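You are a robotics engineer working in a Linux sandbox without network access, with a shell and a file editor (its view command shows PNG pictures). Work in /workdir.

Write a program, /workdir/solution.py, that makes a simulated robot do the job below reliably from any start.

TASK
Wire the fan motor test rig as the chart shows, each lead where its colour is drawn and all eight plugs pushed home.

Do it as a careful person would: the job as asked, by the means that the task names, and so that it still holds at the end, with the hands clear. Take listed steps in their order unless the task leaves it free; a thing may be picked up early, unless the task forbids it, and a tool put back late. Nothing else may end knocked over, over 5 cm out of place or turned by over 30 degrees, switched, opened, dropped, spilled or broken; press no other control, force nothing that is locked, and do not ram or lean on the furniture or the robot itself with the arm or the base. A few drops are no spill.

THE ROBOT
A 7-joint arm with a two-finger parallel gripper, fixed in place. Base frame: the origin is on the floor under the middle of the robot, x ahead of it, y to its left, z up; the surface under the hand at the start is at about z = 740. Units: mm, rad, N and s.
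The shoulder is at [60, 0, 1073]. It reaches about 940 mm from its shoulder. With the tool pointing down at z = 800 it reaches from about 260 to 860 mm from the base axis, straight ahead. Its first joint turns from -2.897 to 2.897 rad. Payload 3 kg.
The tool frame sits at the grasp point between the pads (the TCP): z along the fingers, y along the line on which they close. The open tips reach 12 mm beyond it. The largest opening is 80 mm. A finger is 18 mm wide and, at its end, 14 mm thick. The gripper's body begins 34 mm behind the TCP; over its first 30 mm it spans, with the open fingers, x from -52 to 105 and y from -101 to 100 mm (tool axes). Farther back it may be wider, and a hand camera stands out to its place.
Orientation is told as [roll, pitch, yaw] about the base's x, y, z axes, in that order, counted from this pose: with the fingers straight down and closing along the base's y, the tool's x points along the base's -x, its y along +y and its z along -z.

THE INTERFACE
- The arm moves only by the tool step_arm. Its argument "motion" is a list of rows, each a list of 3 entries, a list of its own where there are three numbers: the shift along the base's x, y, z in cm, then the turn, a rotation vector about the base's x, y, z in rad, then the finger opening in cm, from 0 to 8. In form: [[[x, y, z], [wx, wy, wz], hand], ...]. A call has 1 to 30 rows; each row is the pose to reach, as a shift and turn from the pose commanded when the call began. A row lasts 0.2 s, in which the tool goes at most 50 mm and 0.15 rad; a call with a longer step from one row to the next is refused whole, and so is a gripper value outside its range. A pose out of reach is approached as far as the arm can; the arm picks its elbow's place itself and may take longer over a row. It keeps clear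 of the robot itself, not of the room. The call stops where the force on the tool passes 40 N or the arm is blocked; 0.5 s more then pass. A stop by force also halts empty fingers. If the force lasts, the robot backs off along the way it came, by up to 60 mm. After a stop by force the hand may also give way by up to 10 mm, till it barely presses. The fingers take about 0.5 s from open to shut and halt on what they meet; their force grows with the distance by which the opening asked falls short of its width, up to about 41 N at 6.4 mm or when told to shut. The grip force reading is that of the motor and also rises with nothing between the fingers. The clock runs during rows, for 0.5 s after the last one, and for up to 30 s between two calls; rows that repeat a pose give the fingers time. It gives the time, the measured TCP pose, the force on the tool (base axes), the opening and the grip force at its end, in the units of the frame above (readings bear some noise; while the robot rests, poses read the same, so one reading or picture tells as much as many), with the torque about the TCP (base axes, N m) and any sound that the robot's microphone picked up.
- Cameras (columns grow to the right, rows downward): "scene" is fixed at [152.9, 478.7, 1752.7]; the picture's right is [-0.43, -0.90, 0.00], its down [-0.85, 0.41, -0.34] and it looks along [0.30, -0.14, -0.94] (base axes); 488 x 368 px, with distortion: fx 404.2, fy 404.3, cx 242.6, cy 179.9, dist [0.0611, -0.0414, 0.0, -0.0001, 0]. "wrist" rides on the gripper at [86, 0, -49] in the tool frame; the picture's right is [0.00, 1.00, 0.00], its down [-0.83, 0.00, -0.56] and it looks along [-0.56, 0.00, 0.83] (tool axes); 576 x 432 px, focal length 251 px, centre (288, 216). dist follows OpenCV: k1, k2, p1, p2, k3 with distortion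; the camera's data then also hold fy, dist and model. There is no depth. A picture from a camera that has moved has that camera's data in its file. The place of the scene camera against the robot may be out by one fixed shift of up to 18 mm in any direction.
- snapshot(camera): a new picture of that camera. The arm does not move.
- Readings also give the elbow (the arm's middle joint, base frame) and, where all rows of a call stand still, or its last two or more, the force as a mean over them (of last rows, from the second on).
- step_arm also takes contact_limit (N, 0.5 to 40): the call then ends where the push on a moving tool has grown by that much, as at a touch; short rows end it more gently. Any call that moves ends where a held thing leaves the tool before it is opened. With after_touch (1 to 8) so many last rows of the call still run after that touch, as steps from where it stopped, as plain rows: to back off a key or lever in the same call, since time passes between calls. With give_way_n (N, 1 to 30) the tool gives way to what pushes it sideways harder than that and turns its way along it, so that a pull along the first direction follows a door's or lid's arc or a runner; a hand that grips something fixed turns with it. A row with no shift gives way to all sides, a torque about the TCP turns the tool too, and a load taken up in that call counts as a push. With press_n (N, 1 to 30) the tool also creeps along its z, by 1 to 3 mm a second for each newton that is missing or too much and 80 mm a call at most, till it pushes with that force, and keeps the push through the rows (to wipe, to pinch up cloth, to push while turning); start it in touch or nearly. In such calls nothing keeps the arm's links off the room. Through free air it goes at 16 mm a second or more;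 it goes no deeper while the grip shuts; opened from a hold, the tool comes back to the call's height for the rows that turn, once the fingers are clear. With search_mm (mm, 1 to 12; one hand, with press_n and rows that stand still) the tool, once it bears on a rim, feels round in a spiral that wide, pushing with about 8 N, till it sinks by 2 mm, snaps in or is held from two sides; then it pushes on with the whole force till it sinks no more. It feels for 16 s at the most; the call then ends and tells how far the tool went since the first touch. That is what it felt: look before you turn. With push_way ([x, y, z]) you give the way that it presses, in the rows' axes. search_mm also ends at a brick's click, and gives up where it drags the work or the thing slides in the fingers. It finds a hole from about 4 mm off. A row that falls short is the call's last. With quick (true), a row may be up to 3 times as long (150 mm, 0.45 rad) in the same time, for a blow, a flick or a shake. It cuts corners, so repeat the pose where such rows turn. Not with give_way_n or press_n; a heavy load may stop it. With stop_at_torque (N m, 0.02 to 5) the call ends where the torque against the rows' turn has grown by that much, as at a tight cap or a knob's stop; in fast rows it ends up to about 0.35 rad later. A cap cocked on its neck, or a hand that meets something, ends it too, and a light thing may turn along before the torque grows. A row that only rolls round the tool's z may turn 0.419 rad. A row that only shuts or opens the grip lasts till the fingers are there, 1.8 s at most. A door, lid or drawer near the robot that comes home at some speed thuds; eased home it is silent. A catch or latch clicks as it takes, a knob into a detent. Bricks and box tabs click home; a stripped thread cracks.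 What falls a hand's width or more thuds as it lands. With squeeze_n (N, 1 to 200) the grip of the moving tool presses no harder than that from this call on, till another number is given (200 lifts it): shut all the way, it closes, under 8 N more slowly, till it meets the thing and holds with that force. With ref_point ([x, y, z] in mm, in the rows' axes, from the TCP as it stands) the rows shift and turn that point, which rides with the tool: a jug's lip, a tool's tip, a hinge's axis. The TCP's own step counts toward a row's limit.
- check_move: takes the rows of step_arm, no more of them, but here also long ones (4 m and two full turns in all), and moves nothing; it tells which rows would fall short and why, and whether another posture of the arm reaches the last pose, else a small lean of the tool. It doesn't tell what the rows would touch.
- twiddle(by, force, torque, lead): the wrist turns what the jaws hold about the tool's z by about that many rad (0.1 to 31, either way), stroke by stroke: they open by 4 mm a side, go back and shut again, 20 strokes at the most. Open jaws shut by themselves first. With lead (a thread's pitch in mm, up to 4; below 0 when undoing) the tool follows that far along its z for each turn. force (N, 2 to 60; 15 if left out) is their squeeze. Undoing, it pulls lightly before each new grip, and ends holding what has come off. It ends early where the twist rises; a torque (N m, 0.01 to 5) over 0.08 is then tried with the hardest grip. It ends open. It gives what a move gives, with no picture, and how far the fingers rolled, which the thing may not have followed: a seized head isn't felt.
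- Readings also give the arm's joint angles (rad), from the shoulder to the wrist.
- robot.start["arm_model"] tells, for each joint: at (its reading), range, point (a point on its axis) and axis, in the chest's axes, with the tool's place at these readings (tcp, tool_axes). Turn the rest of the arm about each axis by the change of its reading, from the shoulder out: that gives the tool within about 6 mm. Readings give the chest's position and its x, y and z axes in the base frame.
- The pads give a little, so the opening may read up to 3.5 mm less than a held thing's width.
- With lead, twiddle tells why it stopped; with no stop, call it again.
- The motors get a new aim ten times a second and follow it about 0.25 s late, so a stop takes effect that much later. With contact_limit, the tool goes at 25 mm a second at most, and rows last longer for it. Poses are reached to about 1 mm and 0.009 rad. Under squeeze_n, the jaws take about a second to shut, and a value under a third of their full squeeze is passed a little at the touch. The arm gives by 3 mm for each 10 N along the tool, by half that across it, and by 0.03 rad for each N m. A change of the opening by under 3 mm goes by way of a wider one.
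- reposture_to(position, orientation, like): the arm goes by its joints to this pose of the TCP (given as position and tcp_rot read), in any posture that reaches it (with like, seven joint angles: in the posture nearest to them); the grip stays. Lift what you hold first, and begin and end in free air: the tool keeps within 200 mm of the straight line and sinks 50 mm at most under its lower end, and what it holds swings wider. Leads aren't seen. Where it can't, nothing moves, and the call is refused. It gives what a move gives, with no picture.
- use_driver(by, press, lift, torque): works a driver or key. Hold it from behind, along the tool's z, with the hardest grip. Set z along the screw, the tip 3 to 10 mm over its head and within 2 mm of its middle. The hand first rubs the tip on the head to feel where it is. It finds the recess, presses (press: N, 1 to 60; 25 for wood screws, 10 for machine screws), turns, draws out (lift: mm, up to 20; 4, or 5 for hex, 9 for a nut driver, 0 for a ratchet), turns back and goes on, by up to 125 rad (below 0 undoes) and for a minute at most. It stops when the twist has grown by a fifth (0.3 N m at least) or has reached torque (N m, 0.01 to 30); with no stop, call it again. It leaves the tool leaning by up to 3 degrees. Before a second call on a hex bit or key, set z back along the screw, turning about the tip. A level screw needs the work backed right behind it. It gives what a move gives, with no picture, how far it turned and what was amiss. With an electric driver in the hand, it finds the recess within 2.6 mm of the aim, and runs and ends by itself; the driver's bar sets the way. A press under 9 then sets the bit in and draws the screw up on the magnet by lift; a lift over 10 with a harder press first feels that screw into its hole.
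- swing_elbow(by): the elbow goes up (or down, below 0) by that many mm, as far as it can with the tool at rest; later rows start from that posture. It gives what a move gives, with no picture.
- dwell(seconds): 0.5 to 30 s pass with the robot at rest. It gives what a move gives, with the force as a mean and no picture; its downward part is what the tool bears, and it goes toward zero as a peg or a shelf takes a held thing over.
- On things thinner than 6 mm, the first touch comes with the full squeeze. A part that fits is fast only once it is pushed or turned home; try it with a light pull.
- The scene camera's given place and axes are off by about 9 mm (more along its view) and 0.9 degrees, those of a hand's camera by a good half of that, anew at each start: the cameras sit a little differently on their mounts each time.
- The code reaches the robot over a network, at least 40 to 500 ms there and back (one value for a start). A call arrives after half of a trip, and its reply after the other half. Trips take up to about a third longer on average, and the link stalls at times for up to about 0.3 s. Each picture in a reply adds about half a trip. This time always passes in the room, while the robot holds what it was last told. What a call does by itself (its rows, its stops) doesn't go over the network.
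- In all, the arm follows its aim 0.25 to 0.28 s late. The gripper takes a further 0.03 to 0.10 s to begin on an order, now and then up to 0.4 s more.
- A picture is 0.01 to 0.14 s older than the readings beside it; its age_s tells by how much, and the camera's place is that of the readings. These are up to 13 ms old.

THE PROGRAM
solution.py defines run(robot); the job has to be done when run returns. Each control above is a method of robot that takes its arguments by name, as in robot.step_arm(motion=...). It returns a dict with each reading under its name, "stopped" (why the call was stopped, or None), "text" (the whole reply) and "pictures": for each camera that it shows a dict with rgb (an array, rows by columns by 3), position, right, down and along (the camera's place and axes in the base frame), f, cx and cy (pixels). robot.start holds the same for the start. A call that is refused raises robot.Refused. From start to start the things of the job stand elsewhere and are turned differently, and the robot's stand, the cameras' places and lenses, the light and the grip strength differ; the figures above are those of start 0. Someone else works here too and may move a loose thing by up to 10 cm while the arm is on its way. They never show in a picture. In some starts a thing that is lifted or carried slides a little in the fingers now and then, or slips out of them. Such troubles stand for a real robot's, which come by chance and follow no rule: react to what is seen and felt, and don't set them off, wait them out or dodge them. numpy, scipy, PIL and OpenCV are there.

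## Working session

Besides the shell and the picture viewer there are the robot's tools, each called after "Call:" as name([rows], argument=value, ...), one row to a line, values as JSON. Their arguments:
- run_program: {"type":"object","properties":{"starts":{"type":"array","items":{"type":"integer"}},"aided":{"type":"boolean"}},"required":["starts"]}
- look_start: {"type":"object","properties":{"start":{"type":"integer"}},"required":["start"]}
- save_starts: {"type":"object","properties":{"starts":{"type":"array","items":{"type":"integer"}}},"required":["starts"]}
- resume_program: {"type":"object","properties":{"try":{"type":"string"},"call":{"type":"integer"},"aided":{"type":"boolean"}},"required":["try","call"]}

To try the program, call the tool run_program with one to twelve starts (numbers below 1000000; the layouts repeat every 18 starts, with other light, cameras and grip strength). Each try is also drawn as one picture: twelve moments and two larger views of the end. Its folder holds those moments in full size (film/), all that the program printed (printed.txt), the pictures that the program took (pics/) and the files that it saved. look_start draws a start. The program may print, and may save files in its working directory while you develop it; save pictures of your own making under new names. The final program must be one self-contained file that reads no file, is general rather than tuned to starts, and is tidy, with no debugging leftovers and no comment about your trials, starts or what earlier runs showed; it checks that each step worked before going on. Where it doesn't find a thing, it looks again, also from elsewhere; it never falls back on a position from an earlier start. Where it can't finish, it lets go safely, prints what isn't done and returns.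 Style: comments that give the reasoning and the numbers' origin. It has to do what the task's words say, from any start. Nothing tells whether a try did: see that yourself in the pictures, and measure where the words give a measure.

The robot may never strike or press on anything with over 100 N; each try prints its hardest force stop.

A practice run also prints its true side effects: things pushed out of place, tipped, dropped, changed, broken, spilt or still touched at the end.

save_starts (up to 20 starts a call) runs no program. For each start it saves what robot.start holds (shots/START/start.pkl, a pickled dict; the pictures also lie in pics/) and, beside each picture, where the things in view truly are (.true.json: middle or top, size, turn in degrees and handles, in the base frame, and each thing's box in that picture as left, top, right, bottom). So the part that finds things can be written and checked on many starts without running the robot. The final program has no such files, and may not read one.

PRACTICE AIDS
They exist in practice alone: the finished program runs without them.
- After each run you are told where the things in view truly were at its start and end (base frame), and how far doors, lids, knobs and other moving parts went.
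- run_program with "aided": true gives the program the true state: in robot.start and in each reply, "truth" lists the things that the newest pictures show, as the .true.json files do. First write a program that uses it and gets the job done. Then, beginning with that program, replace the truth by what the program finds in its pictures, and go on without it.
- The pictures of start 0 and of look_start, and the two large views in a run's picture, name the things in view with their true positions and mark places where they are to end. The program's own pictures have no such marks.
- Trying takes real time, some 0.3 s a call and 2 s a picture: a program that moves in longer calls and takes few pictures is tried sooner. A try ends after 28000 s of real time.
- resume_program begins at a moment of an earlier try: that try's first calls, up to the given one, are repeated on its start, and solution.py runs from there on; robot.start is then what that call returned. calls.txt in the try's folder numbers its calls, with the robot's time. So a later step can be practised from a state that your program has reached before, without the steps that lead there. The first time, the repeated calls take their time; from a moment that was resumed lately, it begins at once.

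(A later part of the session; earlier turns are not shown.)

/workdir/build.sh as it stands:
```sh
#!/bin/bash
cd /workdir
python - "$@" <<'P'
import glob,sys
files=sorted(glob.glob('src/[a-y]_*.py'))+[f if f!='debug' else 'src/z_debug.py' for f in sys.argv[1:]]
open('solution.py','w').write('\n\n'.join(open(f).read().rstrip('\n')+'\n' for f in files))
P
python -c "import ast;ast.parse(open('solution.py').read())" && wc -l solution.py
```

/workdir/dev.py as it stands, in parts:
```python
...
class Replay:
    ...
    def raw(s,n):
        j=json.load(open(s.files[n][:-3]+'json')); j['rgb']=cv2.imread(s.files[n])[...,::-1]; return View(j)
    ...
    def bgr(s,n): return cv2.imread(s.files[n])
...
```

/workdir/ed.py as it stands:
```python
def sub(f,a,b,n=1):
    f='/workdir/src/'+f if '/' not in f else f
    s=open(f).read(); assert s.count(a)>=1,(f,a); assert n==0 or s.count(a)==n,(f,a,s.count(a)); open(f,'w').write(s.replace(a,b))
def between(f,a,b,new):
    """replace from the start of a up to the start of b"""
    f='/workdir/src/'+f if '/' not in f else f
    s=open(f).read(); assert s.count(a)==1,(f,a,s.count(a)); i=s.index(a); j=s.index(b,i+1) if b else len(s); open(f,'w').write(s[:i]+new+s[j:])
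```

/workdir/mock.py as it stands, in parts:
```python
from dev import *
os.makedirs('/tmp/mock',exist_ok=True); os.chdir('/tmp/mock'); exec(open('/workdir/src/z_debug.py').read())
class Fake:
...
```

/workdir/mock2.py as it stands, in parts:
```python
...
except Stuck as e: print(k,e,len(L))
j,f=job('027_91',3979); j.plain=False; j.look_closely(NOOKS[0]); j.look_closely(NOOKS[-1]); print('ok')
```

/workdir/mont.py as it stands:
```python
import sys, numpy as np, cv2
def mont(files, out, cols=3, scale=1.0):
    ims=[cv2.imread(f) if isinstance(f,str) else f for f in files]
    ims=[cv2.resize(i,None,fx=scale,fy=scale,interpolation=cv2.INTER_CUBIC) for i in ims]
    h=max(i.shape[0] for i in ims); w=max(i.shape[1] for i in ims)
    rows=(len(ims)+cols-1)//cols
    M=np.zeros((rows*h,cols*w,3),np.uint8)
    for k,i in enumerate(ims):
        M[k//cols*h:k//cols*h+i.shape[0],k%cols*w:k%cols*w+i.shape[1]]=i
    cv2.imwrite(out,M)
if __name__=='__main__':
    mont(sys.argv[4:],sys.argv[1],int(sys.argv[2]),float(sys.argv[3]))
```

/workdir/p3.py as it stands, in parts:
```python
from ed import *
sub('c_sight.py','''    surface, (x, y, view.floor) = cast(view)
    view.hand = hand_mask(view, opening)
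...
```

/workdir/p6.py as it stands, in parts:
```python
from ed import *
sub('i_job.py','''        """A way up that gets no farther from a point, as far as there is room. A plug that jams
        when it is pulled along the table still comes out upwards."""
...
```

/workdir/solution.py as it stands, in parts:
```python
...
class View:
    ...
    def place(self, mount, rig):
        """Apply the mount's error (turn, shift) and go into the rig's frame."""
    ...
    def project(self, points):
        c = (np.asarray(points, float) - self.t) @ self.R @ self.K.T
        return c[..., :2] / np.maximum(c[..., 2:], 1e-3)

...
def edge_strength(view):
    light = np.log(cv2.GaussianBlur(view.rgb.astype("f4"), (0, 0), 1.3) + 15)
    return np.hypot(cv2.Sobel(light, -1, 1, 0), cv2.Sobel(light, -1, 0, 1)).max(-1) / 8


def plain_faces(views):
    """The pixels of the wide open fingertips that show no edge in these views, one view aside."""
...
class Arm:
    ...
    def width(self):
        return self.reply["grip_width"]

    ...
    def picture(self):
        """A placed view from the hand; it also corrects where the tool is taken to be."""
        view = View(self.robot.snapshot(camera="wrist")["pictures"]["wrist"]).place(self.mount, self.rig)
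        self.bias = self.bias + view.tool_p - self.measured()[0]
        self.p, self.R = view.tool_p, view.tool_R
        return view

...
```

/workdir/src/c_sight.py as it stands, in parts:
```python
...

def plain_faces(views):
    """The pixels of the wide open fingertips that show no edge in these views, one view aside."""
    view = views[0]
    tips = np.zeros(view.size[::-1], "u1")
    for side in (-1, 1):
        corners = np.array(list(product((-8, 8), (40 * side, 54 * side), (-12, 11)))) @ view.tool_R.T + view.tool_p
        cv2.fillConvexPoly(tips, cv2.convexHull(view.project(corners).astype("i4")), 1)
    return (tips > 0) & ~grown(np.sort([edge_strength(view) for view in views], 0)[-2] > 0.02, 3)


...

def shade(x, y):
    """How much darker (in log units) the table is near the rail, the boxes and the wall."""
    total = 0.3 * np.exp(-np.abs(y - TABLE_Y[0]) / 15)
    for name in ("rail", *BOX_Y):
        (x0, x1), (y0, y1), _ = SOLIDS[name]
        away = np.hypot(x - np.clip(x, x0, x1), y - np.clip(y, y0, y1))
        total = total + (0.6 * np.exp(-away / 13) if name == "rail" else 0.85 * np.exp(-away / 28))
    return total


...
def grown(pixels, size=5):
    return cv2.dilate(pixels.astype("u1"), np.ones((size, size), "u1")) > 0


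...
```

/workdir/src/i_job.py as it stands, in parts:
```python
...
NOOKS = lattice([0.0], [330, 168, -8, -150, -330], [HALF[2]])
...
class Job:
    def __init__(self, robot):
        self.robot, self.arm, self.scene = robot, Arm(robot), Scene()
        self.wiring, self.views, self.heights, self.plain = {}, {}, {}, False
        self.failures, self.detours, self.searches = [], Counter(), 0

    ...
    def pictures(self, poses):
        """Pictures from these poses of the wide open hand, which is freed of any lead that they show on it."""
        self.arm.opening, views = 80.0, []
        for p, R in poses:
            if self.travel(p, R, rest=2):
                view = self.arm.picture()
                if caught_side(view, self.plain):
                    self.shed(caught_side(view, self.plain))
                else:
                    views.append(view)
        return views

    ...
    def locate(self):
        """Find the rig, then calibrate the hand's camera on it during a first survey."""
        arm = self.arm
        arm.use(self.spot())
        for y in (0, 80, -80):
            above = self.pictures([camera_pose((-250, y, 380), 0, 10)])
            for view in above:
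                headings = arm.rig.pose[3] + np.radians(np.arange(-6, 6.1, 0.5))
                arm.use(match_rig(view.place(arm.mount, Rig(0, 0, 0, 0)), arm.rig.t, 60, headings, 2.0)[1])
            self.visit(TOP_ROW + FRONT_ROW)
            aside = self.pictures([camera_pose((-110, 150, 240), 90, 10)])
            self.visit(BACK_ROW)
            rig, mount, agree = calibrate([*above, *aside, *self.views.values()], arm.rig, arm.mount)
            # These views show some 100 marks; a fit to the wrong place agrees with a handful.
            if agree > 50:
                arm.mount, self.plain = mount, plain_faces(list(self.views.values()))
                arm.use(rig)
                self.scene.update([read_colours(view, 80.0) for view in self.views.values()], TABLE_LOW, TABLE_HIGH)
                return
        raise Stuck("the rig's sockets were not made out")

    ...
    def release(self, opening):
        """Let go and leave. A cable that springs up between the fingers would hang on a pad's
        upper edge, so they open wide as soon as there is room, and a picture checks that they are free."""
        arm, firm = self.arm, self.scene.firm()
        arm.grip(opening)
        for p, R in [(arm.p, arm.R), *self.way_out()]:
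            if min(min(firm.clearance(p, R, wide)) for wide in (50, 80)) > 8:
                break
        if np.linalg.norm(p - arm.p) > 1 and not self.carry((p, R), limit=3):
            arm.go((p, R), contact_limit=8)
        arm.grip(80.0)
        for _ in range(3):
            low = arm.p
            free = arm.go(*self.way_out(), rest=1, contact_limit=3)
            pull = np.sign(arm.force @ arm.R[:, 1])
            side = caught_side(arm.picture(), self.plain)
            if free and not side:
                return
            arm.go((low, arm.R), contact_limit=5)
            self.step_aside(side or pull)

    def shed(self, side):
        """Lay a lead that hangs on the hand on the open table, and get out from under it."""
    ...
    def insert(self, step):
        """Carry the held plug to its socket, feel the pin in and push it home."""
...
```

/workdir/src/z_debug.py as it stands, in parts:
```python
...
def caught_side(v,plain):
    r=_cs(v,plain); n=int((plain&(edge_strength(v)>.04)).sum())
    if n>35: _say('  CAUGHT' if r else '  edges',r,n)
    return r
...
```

```bash
cd /workdir && python - <<'E'
from dev import *
R=Replay('028_167'); k=sorted(R.files)[-6:]; print(k); mont([R.files[n] for n in k],'/workdir/v/a.png',3,0.7)
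E
tail -8 runs/028_start167/log.txt | cut -c1-120
```

```text
[106, 112, 116, 119, 121, 123]
[36 43s] agree 154
[55 101s]   take True w 2.3 off [ 0.1 -1.5  1.2]
[58 106s]    stop: CONTACT  F [3.6, -0.5, -0.6] w 2.2
[106 175s]   set_down [  -1.6 -157.1  246.3] w 2.0
[112 190s]   CAUGHT -1.0 69
[113 193s]   ASIDE (np.float64(-1.0),)
[124 214s] {'step_arm': [91, 270.3570148944855], 'snapshot': [32, 39.159635066986084], 'check_move': [1, 0.6976037025451
```

View /workdir/v/a.png

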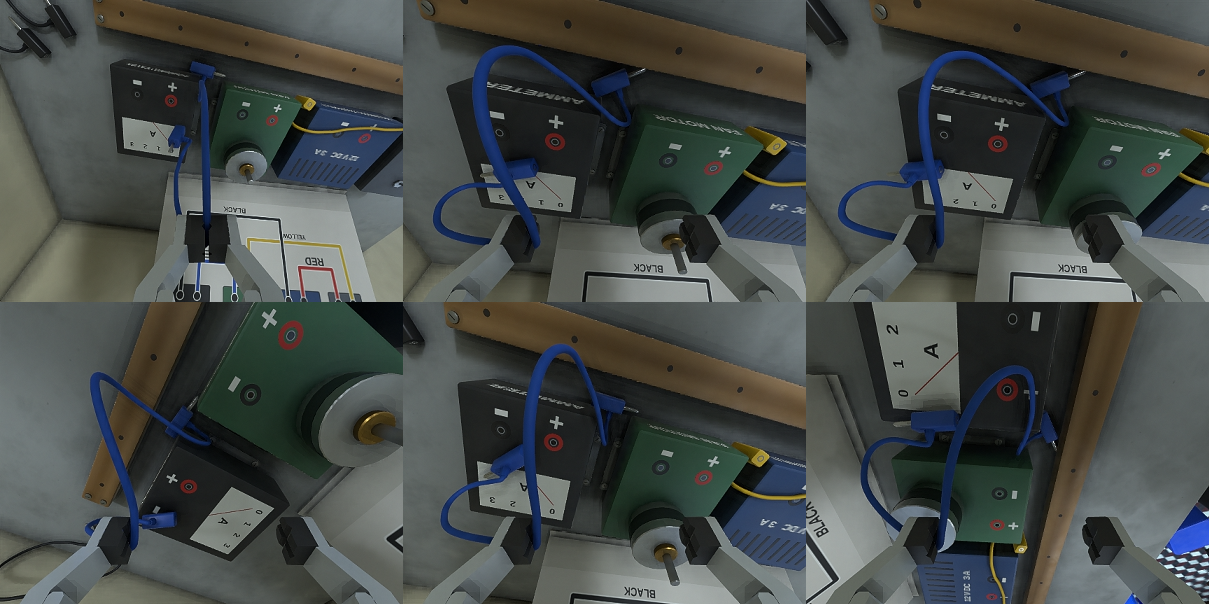

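```bash
cd /workdir; cat > t51.py <<'E'
from dev import *
from multiprocessing import Pool
def tinted(rgb):
    l=np.log(rgb.astype('f4')+15); return l.max(-1)-l.min(-1)
def one(run):
    R=Replay(run); K=[m for m in R.files if R.width[m]>70]; V=[R.raw(m).place(R.mount,R.rig) for m in K[1:17]]
    plain=plain_faces(V); v=V[0]
    tips=np.zeros(v.size[::-1],'u1')
    for side in (-1,1):
        c=np.array(list(product((-8,8),(40*side,54*side),(-12,11))))@v.tool_R.T+v.tool_p
        cv2.fillConvexPoly(tips,cv2.convexHull(v.project(c).astype('i4')),1)
    zone=(tips>0)&(np.max([tinted(x.rgb) for x in V],0)<0.3)
    out=[]
    for m in K[17:][:420]:
        im=R.bgr(m); n=int((tinted(im[zone])>0.6).sum())
        if n>3:
            x=R.raw(m); out.append((m,n,int((plain&(edge_strength(x)>.04)).sum())))
    return run,int(plain.sum()),int(zone.sum()),len(K[17:][:420]),out
with Pool(2) as p:
    for r in p.imap(one,['028_167']+['027_%d'%s for s in (91,92,93,95,96,97,98,99,100,102,104,107)]): print(*r[:4],len(r[4]),r[4][:14],flush=True)
E
timeout 240 python t51.py
```

```text
028_167 3292 8744 12 6 [(48, 5, 0), (112, 534, 69), (116, 271, 0), (119, 267, 0), (121, 298, 0), (123, 159, 0)]
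027_91 2420 8843 420 7 [(94, 6, 0), (130, 7, 0), (413, 4, 0), (499, 6, 0), (724, 4, 0), (760, 955, 256), (870, 4, 0)]
027_92 2773 9026 420 36 [(36, 6, 0), (41, 5, 0), (256, 19, 0), (344, 4, 0), (395, 9, 0), (401, 8, 0), (416, 31, 0), (442, 4, 0), (563, 7, 0), (565, 4, 0), (582, 314, 17), (610, 16, 0), (694, 19, 0), (766, 16, 0)]
027_93 2220 8499 420 77 [(104, 4, 0), (193, 5, 0), (253, 5, 0), (255, 19, 0), (263, 12, 0), (265, 6, 0), (279, 18, 0), (301, 5, 0), (311, 4, 0), (315, 7, 0), (347, 7, 0), (349, 4, 0), (351, 7, 0), (370, 6, 1)]
027_95 3723 10908 420 65 [(45, 6, 0), (82, 4, 0), (99, 11, 0), (114, 19, 0), (116, 4, 0), (124, 206, 12), (160, 22, 0), (168, 137, 0), (210, 11, 0), (222, 51, 8), (275, 6, 0), (374, 24, 0), (384, 166, 12), (454, 24, 0)]
027_96 3520 11791 410 115 [(94, 5, 22), (104, 24, 0), (128, 14, 0), (139, 9, 0), (143, 27, 0), (149, 5, 0), (160, 19, 0), (189, 25, 0), (194, 13, 0), (202, 19, 0), (225, 14, 0), (269, 14, 0), (273, 6, 0), (277, 4, 0)]
027_97 3130 9787 412 34 [(167, 5, 0), (291, 4, 0), (311, 7, 0), (315, 4, 0), (354, 5, 0), (391, 4, 0), (393, 9, 0), (460, 20, 0), (575, 18, 0), (660, 5, 0), (672, 7, 0), (800, 12, 0), (809, 4, 0), (826, 5, 0)]
027_98 2049 9064 420 80 [(69, 17, 0), (111, 7, 0), (153, 11, 0), (180, 10, 0), (182, 10, 0), (282, 5, 0), (320, 21, 0), (323, 12, 0), (340, 20, 0), (350, 59, 1), (392, 7, 0), (394, 7, 0), (411, 8, 0), (443, 20, 0)]
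027_99 1964 7908 420 53 [(92, 8, 0), (103, 24, 0), (162, 5, 0), (183, 17, 0), (221, 4, 0), (235, 8, 0), (252, 4, 0), (273, 5, 0), (303, 4, 0), (310, 4, 0), (336, 13, 0), (372, 10, 0), (394, 742, 186), (398, 550, 212)]
027_100 3578 10644 381 55 [(86, 4, 0), (119, 6, 2), (121, 7, 0), (154, 6, 0), (183, 6, 0), (198, 7, 0), (278, 7, 0), (280, 10, 0), (284, 5, 0), (355, 4, 0), (367, 8, 0), (414, 4, 0), (420, 12, 0), (426, 5, 0)]
027_102 2709 8849 420 45 [(70, 10, 0), (129, 1515, 385), (133, 1922, 429), (137, 1859, 472), (167, 6, 0), (232, 10, 0), (288, 4, 0), (433, 11, 0), (466, 4, 0), (519, 12, 0), (546, 11, 0), (555, 6, 0), (561, 18, 0), (579, 4, 0)]
027_104 2460 8061 420 75 [(43, 7, 0), (128, 11, 0), (174, 22, 0), (185, 5, 0), (197, 8, 0), (199, 6, 0), (262, 26, 0), (266, 11, 0), (273, 11, 0), (285, 5, 0), (317, 3756, 102), (328, 1573, 445), (335, 13, 0), (339, 9, 0)]
027_107 1344 7026 420 112 [(45, 9, 0), (83, 5, 0), (89, 15, 0), (106, 7, 0), (110, 5, 0), (112, 10, 0), (134, 4, 0), (142, 6, 0), (163, 4, 0), (188, 6, 0), (192, 20, 0), (196, 19, 0), (202, 5, 0), (219, 18, 0)]
```

```bash
cd /workdir && python - <<'E'
s=open('t51.py').read()
s=s.replace("zone=(tips>0)&(np.max([tinted(x.rgb) for x in V],0)<0.3)","zone=(tips>0)&~grown(np.max([x.rgb.max(-1)/np.median(x.rgb) for x in V],0)>0.75,3)")
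s=s.replace("if n>3:","if n>8:").replace("[:420]","[:900]").replace("r[4][:14]","r[4][:16]")
open('t51.py','w').write(s)
E
timeout 240 python t51.py
```

```text
028_167 3292 2045 12 5 [(112, 460, 69), (116, 238, 0), (119, 234, 0), (121, 265, 0), (123, 135, 0)]
027_91 2420 3899 900 1 [(760, 511, 256)]
027_92 2773 4056 446 1 [(582, 252, 17)]
027_93 2220 3867 546 6 [(831, 48, 119), (835, 86, 151), (839, 23, 17), (1065, 20, 133), (1073, 95, 139), (1368, 678, 280)]
027_95 3723 4462 653 1 [(1193, 808, 770)]
027_96 3520 2317 410 7 [(504, 695, 83), (762, 162, 531), (1176, 713, 231), (1180, 566, 470), (1184, 192, 609), (1190, 126, 481), (1197, 118, 331)]
027_97 3130 4581 412 3 [(961, 447, 394), (965, 557, 383), (969, 427, 384)]
027_98 2049 3782 529 0 []
027_99 1964 3476 448 5 [(394, 234, 186), (402, 336, 137), (408, 207, 185), (415, 205, 193), (423, 322, 176)]
027_100 3578 4853 381 0 []
027_102 2709 4039 660 3 [(129, 1115, 385), (133, 1346, 429), (137, 1421, 472)]
027_104 2460 3888 900 2 [(317, 1960, 102), (328, 419, 445)]
027_107 1344 2134 681 1 [(1235, 23, 111)]
```

```bash
cd /workdir && cat > p7.py <<'E'
from ed import *
between('c_sight.py','def plain_faces(views):','def shade(x, y):','''def fingertips(views):
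    """Two masks on the wide open fingertips: the faces that show no edge in these views
    (one view aside), and the pads, which are dark in all of them."""
    view = views[0]
    tips = np.zeros(view.size[::-1], "u1")
    for side in (-1, 1):
        corners = np.array(list(product((-8, 8), (40 * side, 54 * side), (-12, 11)))) @ view.tool_R.T + view.tool_p
        cv2.fillConvexPoly(tips, cv2.convexHull(view.project(corners).astype("i4")), 1)
    edges = np.sort([edge_strength(view) for view in views], 0)[-2] > 0.02
    bright = np.any([view.rgb.max(-1) > 0.75 * np.median(view.rgb) for view in views], 0)
    return (tips > 0) & ~grown(edges, 3), (tips > 0) & ~grown(bright, 3)


def caught_side(view, tips):
    """The side (along the tool's y) of the finger that a cable hangs on, or 0.

    A coloured one shows in front of the grey pad. Any one's outline crosses the plain faces
    with hundreds of pixels, where shadows make a few dozen."""
    plain, pads = tips
    coloured = np.ptp(np.log(view.rgb.astype("f4") + 15), axis=-1) > 0.6
    for marks, least in ((pads & coloured, 15), (plain & (edge_strength(view) > 0.04), 60)):
        columns = np.nonzero(marks)[1]
        if len(columns) > least:
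            return np.sign(np.median(columns) - view.K[0, 2])
    return 0


''')
sub('i_job.py','self.wiring, self.views, self.heights, self.plain = {}, {}, {}, False','self.wiring, self.views, self.heights, self.tips = {}, {}, {}, (False, False)')
sub('i_job.py','''                if caught_side(view, self.plain):
                    self.shed(caught_side(view, self.plain))
''','''                side = caught_side(view, self.tips)
                if side:
                    self.shed(side)
''')
sub('i_job.py','arm.mount, self.plain = mount, plain_faces(list(self.views.values()))','arm.mount, self.tips = mount, fingertips(list(self.views.values()))')
sub('i_job.py','caught_side(arm.picture(), self.plain)','caught_side(arm.picture(), self.tips)')
sub('z_debug.py','n=int((plain&(edge_strength(v)>.04)).sum())','n=int((plain[0]&(edge_strength(v)>.04)).sum())')
E
python p7.py && ./build.sh && grep -n "plain_faces\|self.plain" solution.py; sed -i 's/j.plain=False; //' mock2.py; python mock.py | tail -3; python mock2.py | tail -3
python - <<'E'
import importlib.util,sys
sys.path.insert(0,'/workdir')
from dev import *
for run,ns in (('028_167',(48,112,116,119,121,123)),('027_92',(563,565,582,610)),('027_95',(124,168,384,1193))):
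    R=Replay(run); K=[m for m in R.files if R.width[m]>70]; T=fingertips([R.raw(m).place(R.mount,R.rig) for m in K[1:17]])
    print(run,[int(caught_side(R.raw(n),T)) for n in ns],caught_side(R.raw(ns[1]),(False,False)))
sp=importlib.util.spec_from_file_location('s','/workdir/solution.py'); m=importlib.util.module_from_spec(sp); sp.loader.exec_module(m); print(m.run,m.ROUNDS,m.NOOKS.shape)
E
awk 'length>120{print FILENAME": "FNR": "length}' solution.py; grep -n -i "open(\|pickle\|truth\|debug\|trial\b\|start [0-9]" solution.py | head; tail -75 solution.py; rm -rf src_final1; cp -r src src_final1; cp solution.py final1.py
```

```text
2240 solution.py
[151 0s]   laid True [-170.  329.] h89
[151 0s]   -> True q [0 0 0 0 0 0 0]

shed 2.5 [-170.  220.  150.] 2.5 strain 0.0 room [138. 162.]
4 the remaining plugs were not found, or the fingers can't get at them 21
ok
028_167 [0, -1, -1, -1, -1, -1] 0
027_92 [0, 0, -1, 0] 0
027_95 [0, 0, 0, -1] 0
<function run at 0x7fec273e3240> 56 (5, 3)
233:            out, trial = np.zeros((len(seen), 2)), Rig(*x[6:])
236:                out[pick] = views[k].place(x[:6], trial).project(MARKS[index[pick]]) - seen[pick, 2:]
687:        trial = Plug(plug.colour, plug.centre, R)
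689:        pin = 3 * min(pin_shows(trial, views), 0.3) - 1.5 * ramp(R[2, 0], 0.4, 0.8) - 2 * (trial.sunk() > 2)
691:            trial = Plug(plug.colour, plug.centre, R @ turn([quarter * np.pi / 2, 0, 0]), plug.quality)
693:            sleeve, bare = votes_for(views, plug.colour, trial.at(
695:            scores.append((sleeve - 0.5 * bare + pin, flip, trial))
        self.searches += 1
        if self.searches > 4:
            raise Stuck("the remaining plugs were not found, or the fingers can't get at them")
        self.failures.clear()
        self.survey()
        if self.searches > 1:
            for place in [plug.centre for plug in self.scene.loose] + list(NOOKS):
                self.look_closely(place)

    def next_step(self):
        """Choose a step, and look closely at its place. None if the closer look didn't bear it out."""
        rough = self.planner().choose()
        if rough is None:
            self.search()
            return None
        if rough.kind == "pull_out":
            return rough
        self.look_closely(rough.at)
        if not (np.linalg.norm(self.scene.clouds[rough.colour] - rough.at, axis=1) < 10).any():
            self.survey_lead(rough.colour, rough.at[1])
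        else:
            step = self.planner().choose(rough)
            if step and np.linalg.norm(step.at - rough.at) < 55:
                return step
        self.failures.append((rough.p, rough.R))
        return None

    def all_home(self):
        """Once all plugs are in, press each again: later work may have tugged at it."""
        sockets = range(len(SOCKETS))
        if self.scene.home(*sockets) and not all([self.press_home(socket) for socket in sockets]):
            self.survey()
        return self.scene.home(*sockets)

    def work(self):
        self.locate()
        self.read_wiring()
        for _ in range(ROUNDS):
            if self.all_home():
                return
            step = self.next_step()
            if step is None:
                continue
            done, self.searches = getattr(self, step.kind)(step), 0
            if not done or step.kind != "connect":
                self.failures.append((step.p, step.R))
            self.detours[step.colour] = 0 if done and step.kind == "connect" else self.detours[step.colour] + 1
            if not self.arm.opening:
                self.release(PLUG_OPENING)
            y = self.arm.p[1]
            self.clear_away()
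            self.survey_lead(step.colour, y)
        if not self.all_home():
            raise Stuck("the attempts are used up")

    def finish(self):
        """Let go of whatever is held, and take the hand away from the rig."""
        if not self.arm.opening and self.arm.width > CABLE_WIDTHS[0]:
            self.set_down()
        if self.views:
            self.arm.opening = PLUG_OPENING
            self.travel(PARK, tool_axes(0))


def run(robot):
    job = Job(robot)
    try:
        job.work()
        print("All eight plugs are home:", "; ".join(
            f"{colour} from {SOCKET_NAMES[a]} to {SOCKET_NAMES[b]}" for colour, (a, b) in job.wiring.items()))
    except (Stuck, robot.Refused) as reason:
        print(f"Not done, because {reason}. No plug is home in:",
              ", ".join(name for k, name in enumerate(SOCKET_NAMES) if not job.scene.home(k)))
    finally:
        job.finish()
```

```bash
cd /workdir && cmp solution.py final1.py && python -c "import ast;ast.parse(open('solution.py').read());print('ok')" && wc -l solution.py && ls runs | tail -3
```

```text
ok
2240 solution.py
028_start149
028_start167
028_start185
```

Call:
run_program(starts=[199,200,201,202,203,204,205,206,207,208,209,210], aided=false)

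```text
start 199: the program ran to its end; ended at 3923 s after 1954 calls; force stops 1, the hardest at 40 N; side effects: none; picture: runs/029_start199/film.png
truly, at the start (base frame, mm): red test lead middle [139.0, 456.0, 739.0]; red plug middle [152.0, 494.0, 747.0], turned 136.0 degrees; red plug middle [192.0, 514.0, 748.0], turned 113.0 degrees; yellow test lead middle [308.0, 556.0, 767.0]; yellow plug middle [287.0, 681.0, 747.0], turned 98.0 degrees; yellow plug middle [409.0, 436.0, 770.0], turned -45.0 degrees; blue test lead middle [797.0, 271.0, 750.0]; blue plug middle [718.0, 224.0, 747.0], turned -68.0 degrees; blue plug middle [753.0, 164.0, 747.0], turned -139.0 degrees; black test lead middle [481.0, 328.0, 755.0]; black plug middle [471.0, 433.0, 749.0], turned 137.0 degrees; black plug middle [583.0, 321.0, 752.0], turned -137.0 degrees
truly, at the end (base frame, mm): red test lead middle [329.0, 504.0, 779.0]; red plug middle [353.0, 613.0, 800.0], turned -44.0 degrees; red plug middle [428.0, 538.0, 800.0], turned -46.0 degrees; yellow test lead middle [375.0, 492.0, 789.0]; yellow plug middle [539.0, 434.0, 800.0], turned -147.0 degrees; yellow plug middle [323.0, 644.0, 800.0], turned -6.0 degrees; blue test lead middle [566.0, 297.0, 778.0]; blue plug middle [643.0, 323.0, 800.0], turned -75.0 degrees; blue plug middle [573.0, 394.0, 800.0], turned -4.0 degrees; black test lead middle [542.0, 357.0, 790.0]; black plug middle [462.0, 504.0, 800.0], turned -13.0 degrees; black plug middle [677.0, 295.0, 800.0], turned -142.0 degrees
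All eight plugs are home: red from switch IN to supply +; yellow from switch OUT to motor +; blue from motor - to ammeter +; black from supply - to ammeter -

start 200: the program ran to its end; ended at 5061 s after 2239 calls; force stops 1, the hardest at 40 N; side effects: none; picture: runs/029_start200/film.png
truly, at the start (base frame, mm): red test lead middle [385.0, 439.0, 772.0]; red plug middle [443.0, 504.0, 771.0], turned -153.0 degrees; red plug middle [379.0, 509.0, 769.0], turned 75.0 degrees; yellow test lead middle [503.0, 278.0, 754.0]; yellow plug middle [429.0, 416.0, 770.0], turned -45.0 degrees; yellow plug middle [685.0, 219.0, 747.0], turned -156.0 degrees; blue test lead middle [726.0, 67.0, 749.0]; blue plug middle [796.0, 92.0, 747.0], turned 17.0 degrees; blue plug middle [840.0, 65.0, 754.0], turned -163.0 degrees; black test lead middle [637.0, 186.0, 757.0]; black plug middle [657.0, 267.0, 748.0], turned -120.0 degrees; black plug middle [768.0, 125.0, 747.0], turned -177.0 degrees
truly, at the end (base frame, mm): red test lead middle [425.0, 442.0, 775.0]; red plug middle [497.0, 468.0, 800.0], turned -64.0 degrees; red plug middle [423.0, 542.0, 800.0], turned -51.0 degrees; yellow test lead middle [460.0, 433.0, 795.0]; yellow plug middle [607.0, 361.0, 800.0], turned -98.0 degrees; yellow plug middle [395.0, 582.0, 800.0], turned 165.0 degrees; blue test lead middle [679.0, 209.0, 785.0]; blue plug middle [715.0, 251.0, 800.0], turned -42.0 degrees; blue plug middle [642.0, 323.0, 800.0], turned -27.0 degrees; black test lead middle [603.0, 324.0, 799.0]; black plug middle [746.0, 222.0, 800.0], turned -105.0 degrees; black plug middle [530.0, 435.0, 800.0], turned -56.0 degrees
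All eight plugs are home: red from switch IN to supply +; yellow from switch OUT to motor +; blue from motor - to ammeter +; black from supply - to ammeter -

start 201: the program ran to its end; ended at 2896 s after 1512 calls; force stops 0; side effects: none; picture: runs/029_start201/film.png
truly, at the start (base frame, mm): red test lead middle [325.0, 463.0, 762.0]; red plug middle [476.0, 431.0, 747.0], turned 26.0 degrees; red plug middle [244.0, 557.0, 748.0], turned 167.0 degrees; yellow test lead middle [487.0, 358.0, 768.0]; yellow plug middle [546.0, 346.0, 773.0], turned 107.0 degrees; yellow plug middle [527.0, 371.0, 764.0], turned 113.0 degrees; blue test lead middle [718.0, 93.0, 747.0]; blue plug middle [780.0, 61.0, 748.0], turned 97.0 degrees; blue plug middle [800.0, 92.0, 749.0], turned 53.0 degrees; black test lead middle [662.0, 179.0, 761.0]; black plug middle [705.0, 67.0, 753.0], turned -131.0 degrees; black plug middle [593.0, 302.0, 747.0], turned -144.0 degrees
truly, at the end (base frame, mm): red test lead middle [415.0, 429.0, 787.0]; red plug middle [499.0, 467.0, 800.0], turned -43.0 degrees; red plug middle [423.0, 542.0, 800.0], turned -46.0 degrees; yellow test lead middle [461.0, 398.0, 800.0]; yellow plug middle [607.0, 359.0, 800.0], turned -81.0 degrees; yellow plug middle [397.0, 574.0, 800.0], turned 38.0 degrees; blue test lead middle [597.0, 241.0, 808.0]; blue plug middle [640.0, 327.0, 800.0], turned -88.0 degrees; blue plug middle [715.0, 257.0, 800.0], turned -133.0 degrees; black test lead middle [597.0, 299.0, 796.0]; black plug middle [531.0, 435.0, 800.0], turned -47.0 degrees; black plug middle [747.0, 218.0, 800.0], turned -45.0 degrees
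All eight plugs are home: red from switch IN to supply +; yellow from switch OUT to motor +; blue from motor - to ammeter +; black from supply - to ammeter -

start 202: the program ran to its end; ended at 4236 s after 1941 calls; force stops 2, the hardest at 49 N; side effects: none; picture: runs/029_start202/film.png
truly, at the start (base frame, mm): red test lead middle [377.0, 599.0, 763.0]; red plug middle [359.0, 681.0, 763.0], turned -161.0 degrees; red plug middle [537.0, 512.0, 753.0], turned 118.0 degrees; yellow test lead middle [345.0, 689.0, 762.0]; yellow plug middle [402.0, 638.0, 747.0], turned -110.0 degrees; yellow plug middle [327.0, 792.0, 747.0], turned -116.0 degrees; blue test lead middle [591.0, 370.0, 756.0]; blue plug middle [490.0, 555.0, 749.0], turned -128.0 degrees; blue plug middle [705.0, 223.0, 747.0], turned 73.0 degrees; black test lead middle [634.0, 293.0, 751.0]; black plug middle [605.0, 442.0, 766.0], turned -89.0 degrees; black plug middle [756.0, 254.0, 747.0], turned 124.0 degrees
truly, at the end (base frame, mm): red test lead middle [426.0, 579.0, 784.0]; red plug middle [423.0, 684.0, 800.0], turned -57.0 degrees; red plug middle [497.0, 610.0, 800.0], turned -66.0 degrees; yellow test lead middle [453.0, 619.0, 800.0]; yellow plug middle [391.0, 716.0, 800.0], turned -42.0 degrees; yellow plug middle [608.0, 504.0, 800.0], turned -122.0 degrees; blue test lead middle [627.0, 439.0, 803.0]; blue plug middle [643.0, 464.0, 800.0], turned -11.0 degrees; blue plug middle [715.0, 392.0, 800.0], turned -41.0 degrees; black test lead middle [581.0, 475.0, 784.0]; black plug middle [746.0, 364.0, 800.0], turned -105.0 degrees; black plug middle [531.0, 583.0, 800.0], turned -143.0 degrees
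All eight plugs are home: red from switch IN to supply +; yellow from switch OUT to motor +; blue from motor - to ammeter +; black from supply - to ammeter -

start 203: the program ran to its end; ended at 5870 s after 2798 calls; force stops 0; side effects: none; picture: runs/029_start203/film.png
truly, at the start (base frame, mm): red test lead middle [249.0, 591.0, 747.0]; red plug middle [226.0, 674.0, 747.0], turned 102.0 degrees; red plug middle [233.0, 714.0, 747.0], turned -67.0 degrees; yellow test lead middle [443.0, 574.0, 784.0]; yellow plug middle [347.0, 681.0, 747.0], turned -76.0 degrees; yellow plug middle [565.0, 442.0, 766.0], turned 117.0 degrees; blue test lead middle [613.0, 278.0, 759.0]; blue plug middle [680.0, 356.0, 750.0], turned -65.0 degrees; blue plug middle [699.0, 271.0, 752.0], turned -155.0 degrees; black test lead middle [819.0, 91.0, 776.0]; black plug middle [843.0, 155.0, 747.0], turned 170.0 degrees; black plug middle [788.0, 161.0, 747.0], turned -26.0 degrees
truly, at the end (base frame, mm): red test lead middle [430.0, 503.0, 788.0]; red plug middle [498.0, 538.0, 800.0], turned -46.0 degrees; red plug middle [423.0, 613.0, 800.0], turned -46.0 degrees; yellow test lead middle [477.0, 505.0, 793.0]; yellow plug middle [610.0, 426.0, 800.0], turned -16.0 degrees; yellow plug middle [391.0, 645.0, 800.0], turned -45.0 degrees; blue test lead middle [670.0, 298.0, 804.0]; blue plug middle [642.0, 394.0, 801.0], turned -24.0 degrees; blue plug middle [713.0, 323.0, 800.0], turned -76.0 degrees; black test lead middle [437.0, 458.0, 780.0]; black plug middle [346.0, 475.0, 752.0], turned 129.0 degrees; black plug middle [536.0, 505.0, 800.0], turned 33.0 degrees
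Not done, because the attempts are used up. No plug is home in: ammeter -

start 204: the program ran to its end; ended at 2941 s after 1484 calls; force stops 0; side effects: none; picture: runs/029_start204/film.png
truly, at the start (base frame, mm): red test lead middle [311.0, 472.0, 765.0]; red plug middle [405.0, 429.0, 766.0], turned -74.0 degrees; red plug middle [294.0, 541.0, 747.0], turned -129.0 degrees; yellow test lead middle [353.0, 361.0, 755.0]; yellow plug middle [372.0, 500.0, 766.0], turned -5.0 degrees; yellow plug middle [494.0, 342.0, 766.0], turned -48.0 degrees; blue test lead middle [601.0, 108.0, 753.0]; blue plug middle [709.0, 120.0, 748.0], turned -130.0 degrees; blue plug middle [628.0, 174.0, 770.0], turned -45.0 degrees; black test lead middle [449.0, 247.0, 755.0]; black plug middle [471.0, 303.0, 770.0], turned -45.0 degrees; black plug middle [563.0, 262.0, 767.0], turned 171.0 degrees
truly, at the end (base frame, mm): red test lead middle [336.0, 494.0, 787.0]; red plug middle [426.0, 470.0, 800.0], turned -90.0 degrees; red plug middle [359.0, 542.0, 800.0], turned 39.0 degrees; yellow test lead middle [385.0, 449.0, 804.0]; yellow plug middle [537.0, 359.0, 800.0], turned -81.0 degrees; yellow plug middle [319.0, 576.0, 800.0], turned -67.0 degrees; blue test lead middle [596.0, 229.0, 775.0]; blue plug middle [644.0, 251.0, 800.0], turned -45.0 degrees; blue plug middle [573.0, 323.0, 800.0], turned -10.0 degrees; black test lead middle [537.0, 270.0, 794.0]; black plug middle [463.0, 433.0, 800.0], turned -1.0 degrees; black plug middle [675.0, 221.0, 800.0], turned -81.0 degrees
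All eight plugs are home: red from switch IN to supply +; yellow from switch OUT to motor +; blue from motor - to ammeter +; black from supply - to ammeter -

start 205: the program ran to its end; ended at 7593 s after 3504 calls; force stops 3, the hardest at 40 N; side effects: none; picture: runs/029_start205/film.png
truly, at the start (base frame, mm): red test lead middle [377.0, 583.0, 773.0]; red plug middle [273.0, 699.0, 747.0], turned 80.0 degrees; red plug middle [373.0, 602.0, 747.0], turned -138.0 degrees; yellow test lead middle [345.0, 523.0, 754.0]; yellow plug middle [494.0, 483.0, 766.0], turned 7.0 degrees; yellow plug middle [198.0, 631.0, 747.0], turned -124.0 degrees; blue test lead middle [628.0, 165.0, 748.0]; blue plug middle [713.0, 181.0, 747.0], turned 86.0 degrees; blue plug middle [671.0, 245.0, 770.0], turned -45.0 degrees; black test lead middle [556.0, 322.0, 774.0]; black plug middle [569.0, 409.0, 747.0], turned 25.0 degrees; black plug middle [702.0, 273.0, 748.0], turned -147.0 degrees
truly, at the end (base frame, mm): red test lead middle [450.0, 517.0, 785.0]; red plug middle [463.0, 573.0, 800.0], turned -46.0 degrees; red plug middle [393.0, 647.0, 800.0], turned 20.0 degrees; yellow test lead middle [490.0, 551.0, 807.0]; yellow plug middle [359.0, 679.0, 800.0], turned 5.0 degrees; yellow plug middle [575.0, 462.0, 800.0], turned -16.0 degrees; blue test lead middle [578.0, 350.0, 773.0]; blue plug middle [679.0, 357.0, 800.0], turned -43.0 degrees; blue plug middle [606.0, 430.0, 800.0], turned -44.0 degrees; black test lead middle [552.0, 418.0, 787.0]; black plug middle [711.0, 326.0, 800.0], turned -68.0 degrees; black plug middle [498.0, 539.0, 803.0], turned -16.0 degrees
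Not done, because the attempts are used up. No plug is home in: supply -

start 206: the program ran to its end; ended at 6533 s after 3291 calls; force stops 2, the hardest at 40 N; side effects: none; picture: runs/029_start206/film.png
truly, at the start (base frame, mm): red test lead middle [373.0, 583.0, 754.0]; red plug middle [411.0, 603.0, 747.0], turned -34.0 degrees; red plug middle [451.0, 648.0, 747.0], turned -16.0 degrees; yellow test lead middle [621.0, 293.0, 780.0]; yellow plug middle [626.0, 261.0, 770.0], turned 138.0 degrees; blue test lead middle [738.0, 77.0, 757.0]; blue plug middle [730.0, 148.0, 770.0], turned -45.0 degrees; black test lead middle [710.0, 138.0, 764.0]
truly, at the end (base frame, mm): red test lead middle [470.0, 427.0, 795.0]; red plug middle [534.0, 431.0, 800.0], turned -43.0 degrees; red plug middle [459.0, 507.0, 800.0], turned -45.0 degrees; yellow test lead middle [528.0, 363.0, 792.0]; yellow plug middle [431.0, 538.0, 800.0], turned 22.0 degrees; yellow plug middle [643.0, 322.0, 801.0], turned -58.0 degrees; blue test lead middle [621.0, 253.0, 797.0]; blue plug middle [749.0, 220.0, 800.0], turned -111.0 degrees; blue plug middle [675.0, 291.0, 800.0], turned -84.0 degrees; black test lead middle [619.0, 183.0, 778.0]; black plug middle [781.0, 188.0, 800.0], turned -114.0 degrees; black plug middle [566.0, 272.0, 771.0], turned -40.0 degrees
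Not done, because the attempts are used up. No plug is home in: supply -

start 207: the program ran to its end; ended at 3232 s after 1609 calls; force stops 0; side effects: none; picture: runs/029_start207/film.png
truly, at the start (base frame, mm): red test lead middle [218.0, 652.0, 759.0]; red plug middle [248.0, 719.0, 747.0], turned -17.0 degrees; red plug middle [298.0, 725.0, 748.0], turned -159.0 degrees; yellow test lead middle [417.0, 430.0, 761.0]; yellow plug middle [352.0, 542.0, 766.0], turned 117.0 degrees; yellow plug middle [444.0, 460.0, 747.0], turned 57.0 degrees; blue test lead middle [617.0, 372.0, 791.0]; blue plug middle [647.0, 238.0, 770.0], turned 95.0 degrees; blue plug middle [497.0, 399.0, 751.0], turned 113.0 degrees; black test lead middle [444.0, 347.0, 754.0]; black plug middle [378.0, 523.0, 749.0], turned -103.0 degrees; black plug middle [550.0, 329.0, 770.0], turned 20.0 degrees; wiring chart middle [621.0, 657.0, 890.0], turned -45.0 degrees
truly, at the end (base frame, mm): red test lead middle [354.0, 559.0, 801.0]; red plug middle [426.0, 540.0, 800.0], turned -77.0 degrees; red plug middle [353.0, 613.0, 800.0], turned -47.0 degrees; yellow test lead middle [445.0, 535.0, 819.0]; yellow plug middle [323.0, 644.0, 800.0], turned 0.0 degrees; yellow plug middle [538.0, 433.0, 800.0], turned -128.0 degrees; blue test lead middle [578.0, 355.0, 794.0]; blue plug middle [571.0, 395.0, 800.0], turned -45.0 degrees; blue plug middle [644.0, 321.0, 800.0], turned -44.0 degrees; black test lead middle [523.0, 371.0, 801.0]; black plug middle [460.0, 505.0, 800.0], turned -44.0 degrees; black plug middle [675.0, 292.0, 800.0], turned -90.0 degrees
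All eight plugs are home: red from switch IN to supply +; yellow from switch OUT to motor +; blue from motor - to ammeter +; black from supply - to ammeter -

start 208: the program ran to its end; ended at 3611 s after 1735 calls; force stops 2, the hardest at 40 N; side effects: none; picture: runs/029_start208/film.png
truly, at the start (base frame, mm): red test lead middle [558.0, -47.0, 768.0]; red plug middle [542.0, -55.0, 771.0], turned 23.0 degrees; red plug middle [591.0, -184.0, 747.0], turned 61.0 degrees; yellow test lead middle [575.0, -251.0, 764.0]; yellow plug middle [585.0, -403.0, 747.0], turned -3.0 degrees; yellow plug middle [582.0, -128.0, 769.0], turned 82.0 degrees; blue test lead middle [496.0, -372.0, 755.0]; blue plug middle [588.0, -215.0, 766.0], turned 78.0 degrees; blue plug middle [502.0, -524.0, 747.0], turned 173.0 degrees; black test lead middle [525.0, -257.0, 763.0]; black plug middle [577.0, -336.0, 770.0], turned 74.0 degrees; black plug middle [548.0, -291.0, 770.0], turned -90.0 degrees
truly, at the end (base frame, mm): red test lead middle [604.0, -77.0, 785.0]; red plug middle [633.0, -72.0, 800.0], turned -91.0 degrees; red plug middle [637.0, 29.0, 800.0], turned 4.0 degrees; yellow test lead middle [593.0, -104.0, 830.0]; yellow plug middle [634.0, 77.0, 800.0], turned -45.0 degrees; yellow plug middle [633.0, -230.0, 800.0], turned -63.0 degrees; blue test lead middle [581.0, -255.0, 803.0]; blue plug middle [635.0, -278.0, 800.0], turned -27.0 degrees; blue plug middle [634.0, -375.0, 800.0], turned -138.0 degrees; black test lead middle [587.0, -241.0, 827.0]; black plug middle [636.0, -420.0, 800.0], turned -167.0 degrees; black plug middle [633.0, -120.0, 800.0], turned -59.0 degrees
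All eight plugs are home: red from switch IN to supply +; yellow from switch OUT to motor +; blue from motor - to ammeter +; black from supply - to ammeter -

start 209: the program ran to its end; ended at 6619 s after 3214 calls; force stops 4, the hardest at 64 N; side effects: none; picture: runs/029_start209/film.png
truly, at the start (base frame, mm): red test lead middle [203.0, 469.0, 748.0]; red plug middle [198.0, 591.0, 747.0], turned 70.0 degrees; red plug middle [259.0, 549.0, 770.0], turned 11.0 degrees; yellow test lead middle [288.0, 482.0, 757.0]; yellow plug middle [236.0, 656.0, 747.0], turned -47.0 degrees; yellow plug middle [404.0, 429.0, 749.0], turned -151.0 degrees; blue test lead middle [730.0, 226.0, 774.0]; blue plug middle [679.0, 70.0, 747.0], turned 30.0 degrees; blue plug middle [613.0, 284.0, 766.0], turned 130.0 degrees; black test lead middle [502.0, 255.0, 759.0]; black plug middle [443.0, 390.0, 747.0], turned 30.0 degrees; black plug middle [661.0, 168.0, 766.0], turned -63.0 degrees
truly, at the end (base frame, mm): red test lead middle [361.0, 414.0, 772.0]; red plug middle [358.0, 541.0, 800.0], turned 33.0 degrees; red plug middle [429.0, 466.0, 800.0], turned -15.0 degrees; yellow test lead middle [389.0, 448.0, 796.0]; yellow plug middle [537.0, 362.0, 800.0], turned -125.0 degrees; yellow plug middle [327.0, 576.0, 800.0], turned 66.0 degrees; blue test lead middle [597.0, 292.0, 799.0]; blue plug middle [643.0, 254.0, 804.0], turned 71.0 degrees; blue plug middle [569.0, 328.0, 800.0], turned -97.0 degrees; black test lead middle [570.0, 316.0, 801.0]; black plug middle [461.0, 434.0, 800.0], turned -38.0 degrees; black plug middle [677.0, 217.0, 800.0], turned -30.0 degrees
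Not done, because the attempts are used up. No plug is home in: ammeter +

start 210: the program ran to its end; ended at 4279 s after 1891 calls; force stops 0; side effects: rig black lead b is still touched; picture: runs/029_start210/film.png
truly, at the start (base frame, mm): red test lead middle [384.0, 617.0, 744.0]; red plug middle [418.0, 707.0, 747.0], turned -74.0 degrees; red plug middle [388.0, 666.0, 747.0], turned -136.0 degrees; yellow test lead middle [529.0, 361.0, 777.0]; yellow plug middle [623.0, 281.0, 747.0], turned -47.0 degrees; yellow plug middle [468.0, 463.0, 763.0], turned 162.0 degrees; blue test lead middle [735.0, 148.0, 772.0]; blue plug middle [789.0, 45.0, 747.0], turned -127.0 degrees; blue plug middle [767.0, 138.0, 747.0], turned 36.0 degrees; black test lead middle [584.0, 212.0, 757.0]; black plug middle [638.0, 243.0, 770.0], turned -20.0 degrees; black plug middle [604.0, 346.0, 766.0], turned -5.0 degrees
truly, at the end (base frame, mm): red test lead middle [465.0, 380.0, 772.0]; red plug middle [464.0, 506.0, 800.0], turned 32.0 degrees; red plug middle [534.0, 431.0, 800.0], turned -41.0 degrees; yellow test lead middle [512.0, 388.0, 795.0]; yellow plug middle [643.0, 326.0, 801.0], turned -111.0 degrees; yellow plug middle [434.0, 543.0, 801.0], turned 93.0 degrees; blue test lead middle [635.0, 240.0, 785.0]; blue plug middle [749.0, 216.0, 800.0], turned -60.0 degrees; blue plug middle [676.0, 289.0, 800.0], turned -46.0 degrees; black test lead middle [442.0, 295.0, 881.0]; black plug middle [478.0, 328.0, 762.0], turned 41.0 degrees; black plug middle [381.0, 271.0, 1021.0], turned -40.0 degrees
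Not done, because the remaining plugs were not found, or the fingers can't get at them. No plug is home in: supply -, ammeter -
```

```bash
cd /workdir && for s in 203 205 206 209 210; do echo "=== $s"; wc -l runs/029_start$s/printed.txt; cat runs/029_start$s/printed.txt | cut -c1-200 | tail -70; done; ls runs/029_start203; wc -l src/*
```

```text
=== 203
1 runs/029_start203/printed.txt
Not done, because the attempts are used up. No plug is home in: ammeter -
=== 205
1 runs/029_start205/printed.txt
Not done, because the attempts are used up. No plug is home in: supply -
=== 206
1 runs/029_start206/printed.txt
Not done, because the attempts are used up. No plug is home in: supply -
=== 209
1 runs/029_start209/printed.txt
Not done, because the attempts are used up. No plug is home in: ammeter +
=== 210
1 runs/029_start210/printed.txt
Not done, because the remaining plugs were not found, or the fingers can't get at them. No plug is home in: supply -, ammeter -
calls.txt
film
film.png
pics
printed.txt
solution.py
   109 src/a_base.py
   136 src/b_rig.py
   220 src/c_sight.py
    41 src/c_wiring.py
   251 src/d_plug.py
    87 src/e_cable.py
   171 src/f_arm.py
   158 src/g_room.py
   395 src/h_plan.py
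   654 src/i_job.py
   137 src/z_debug.py
  2359 total
```

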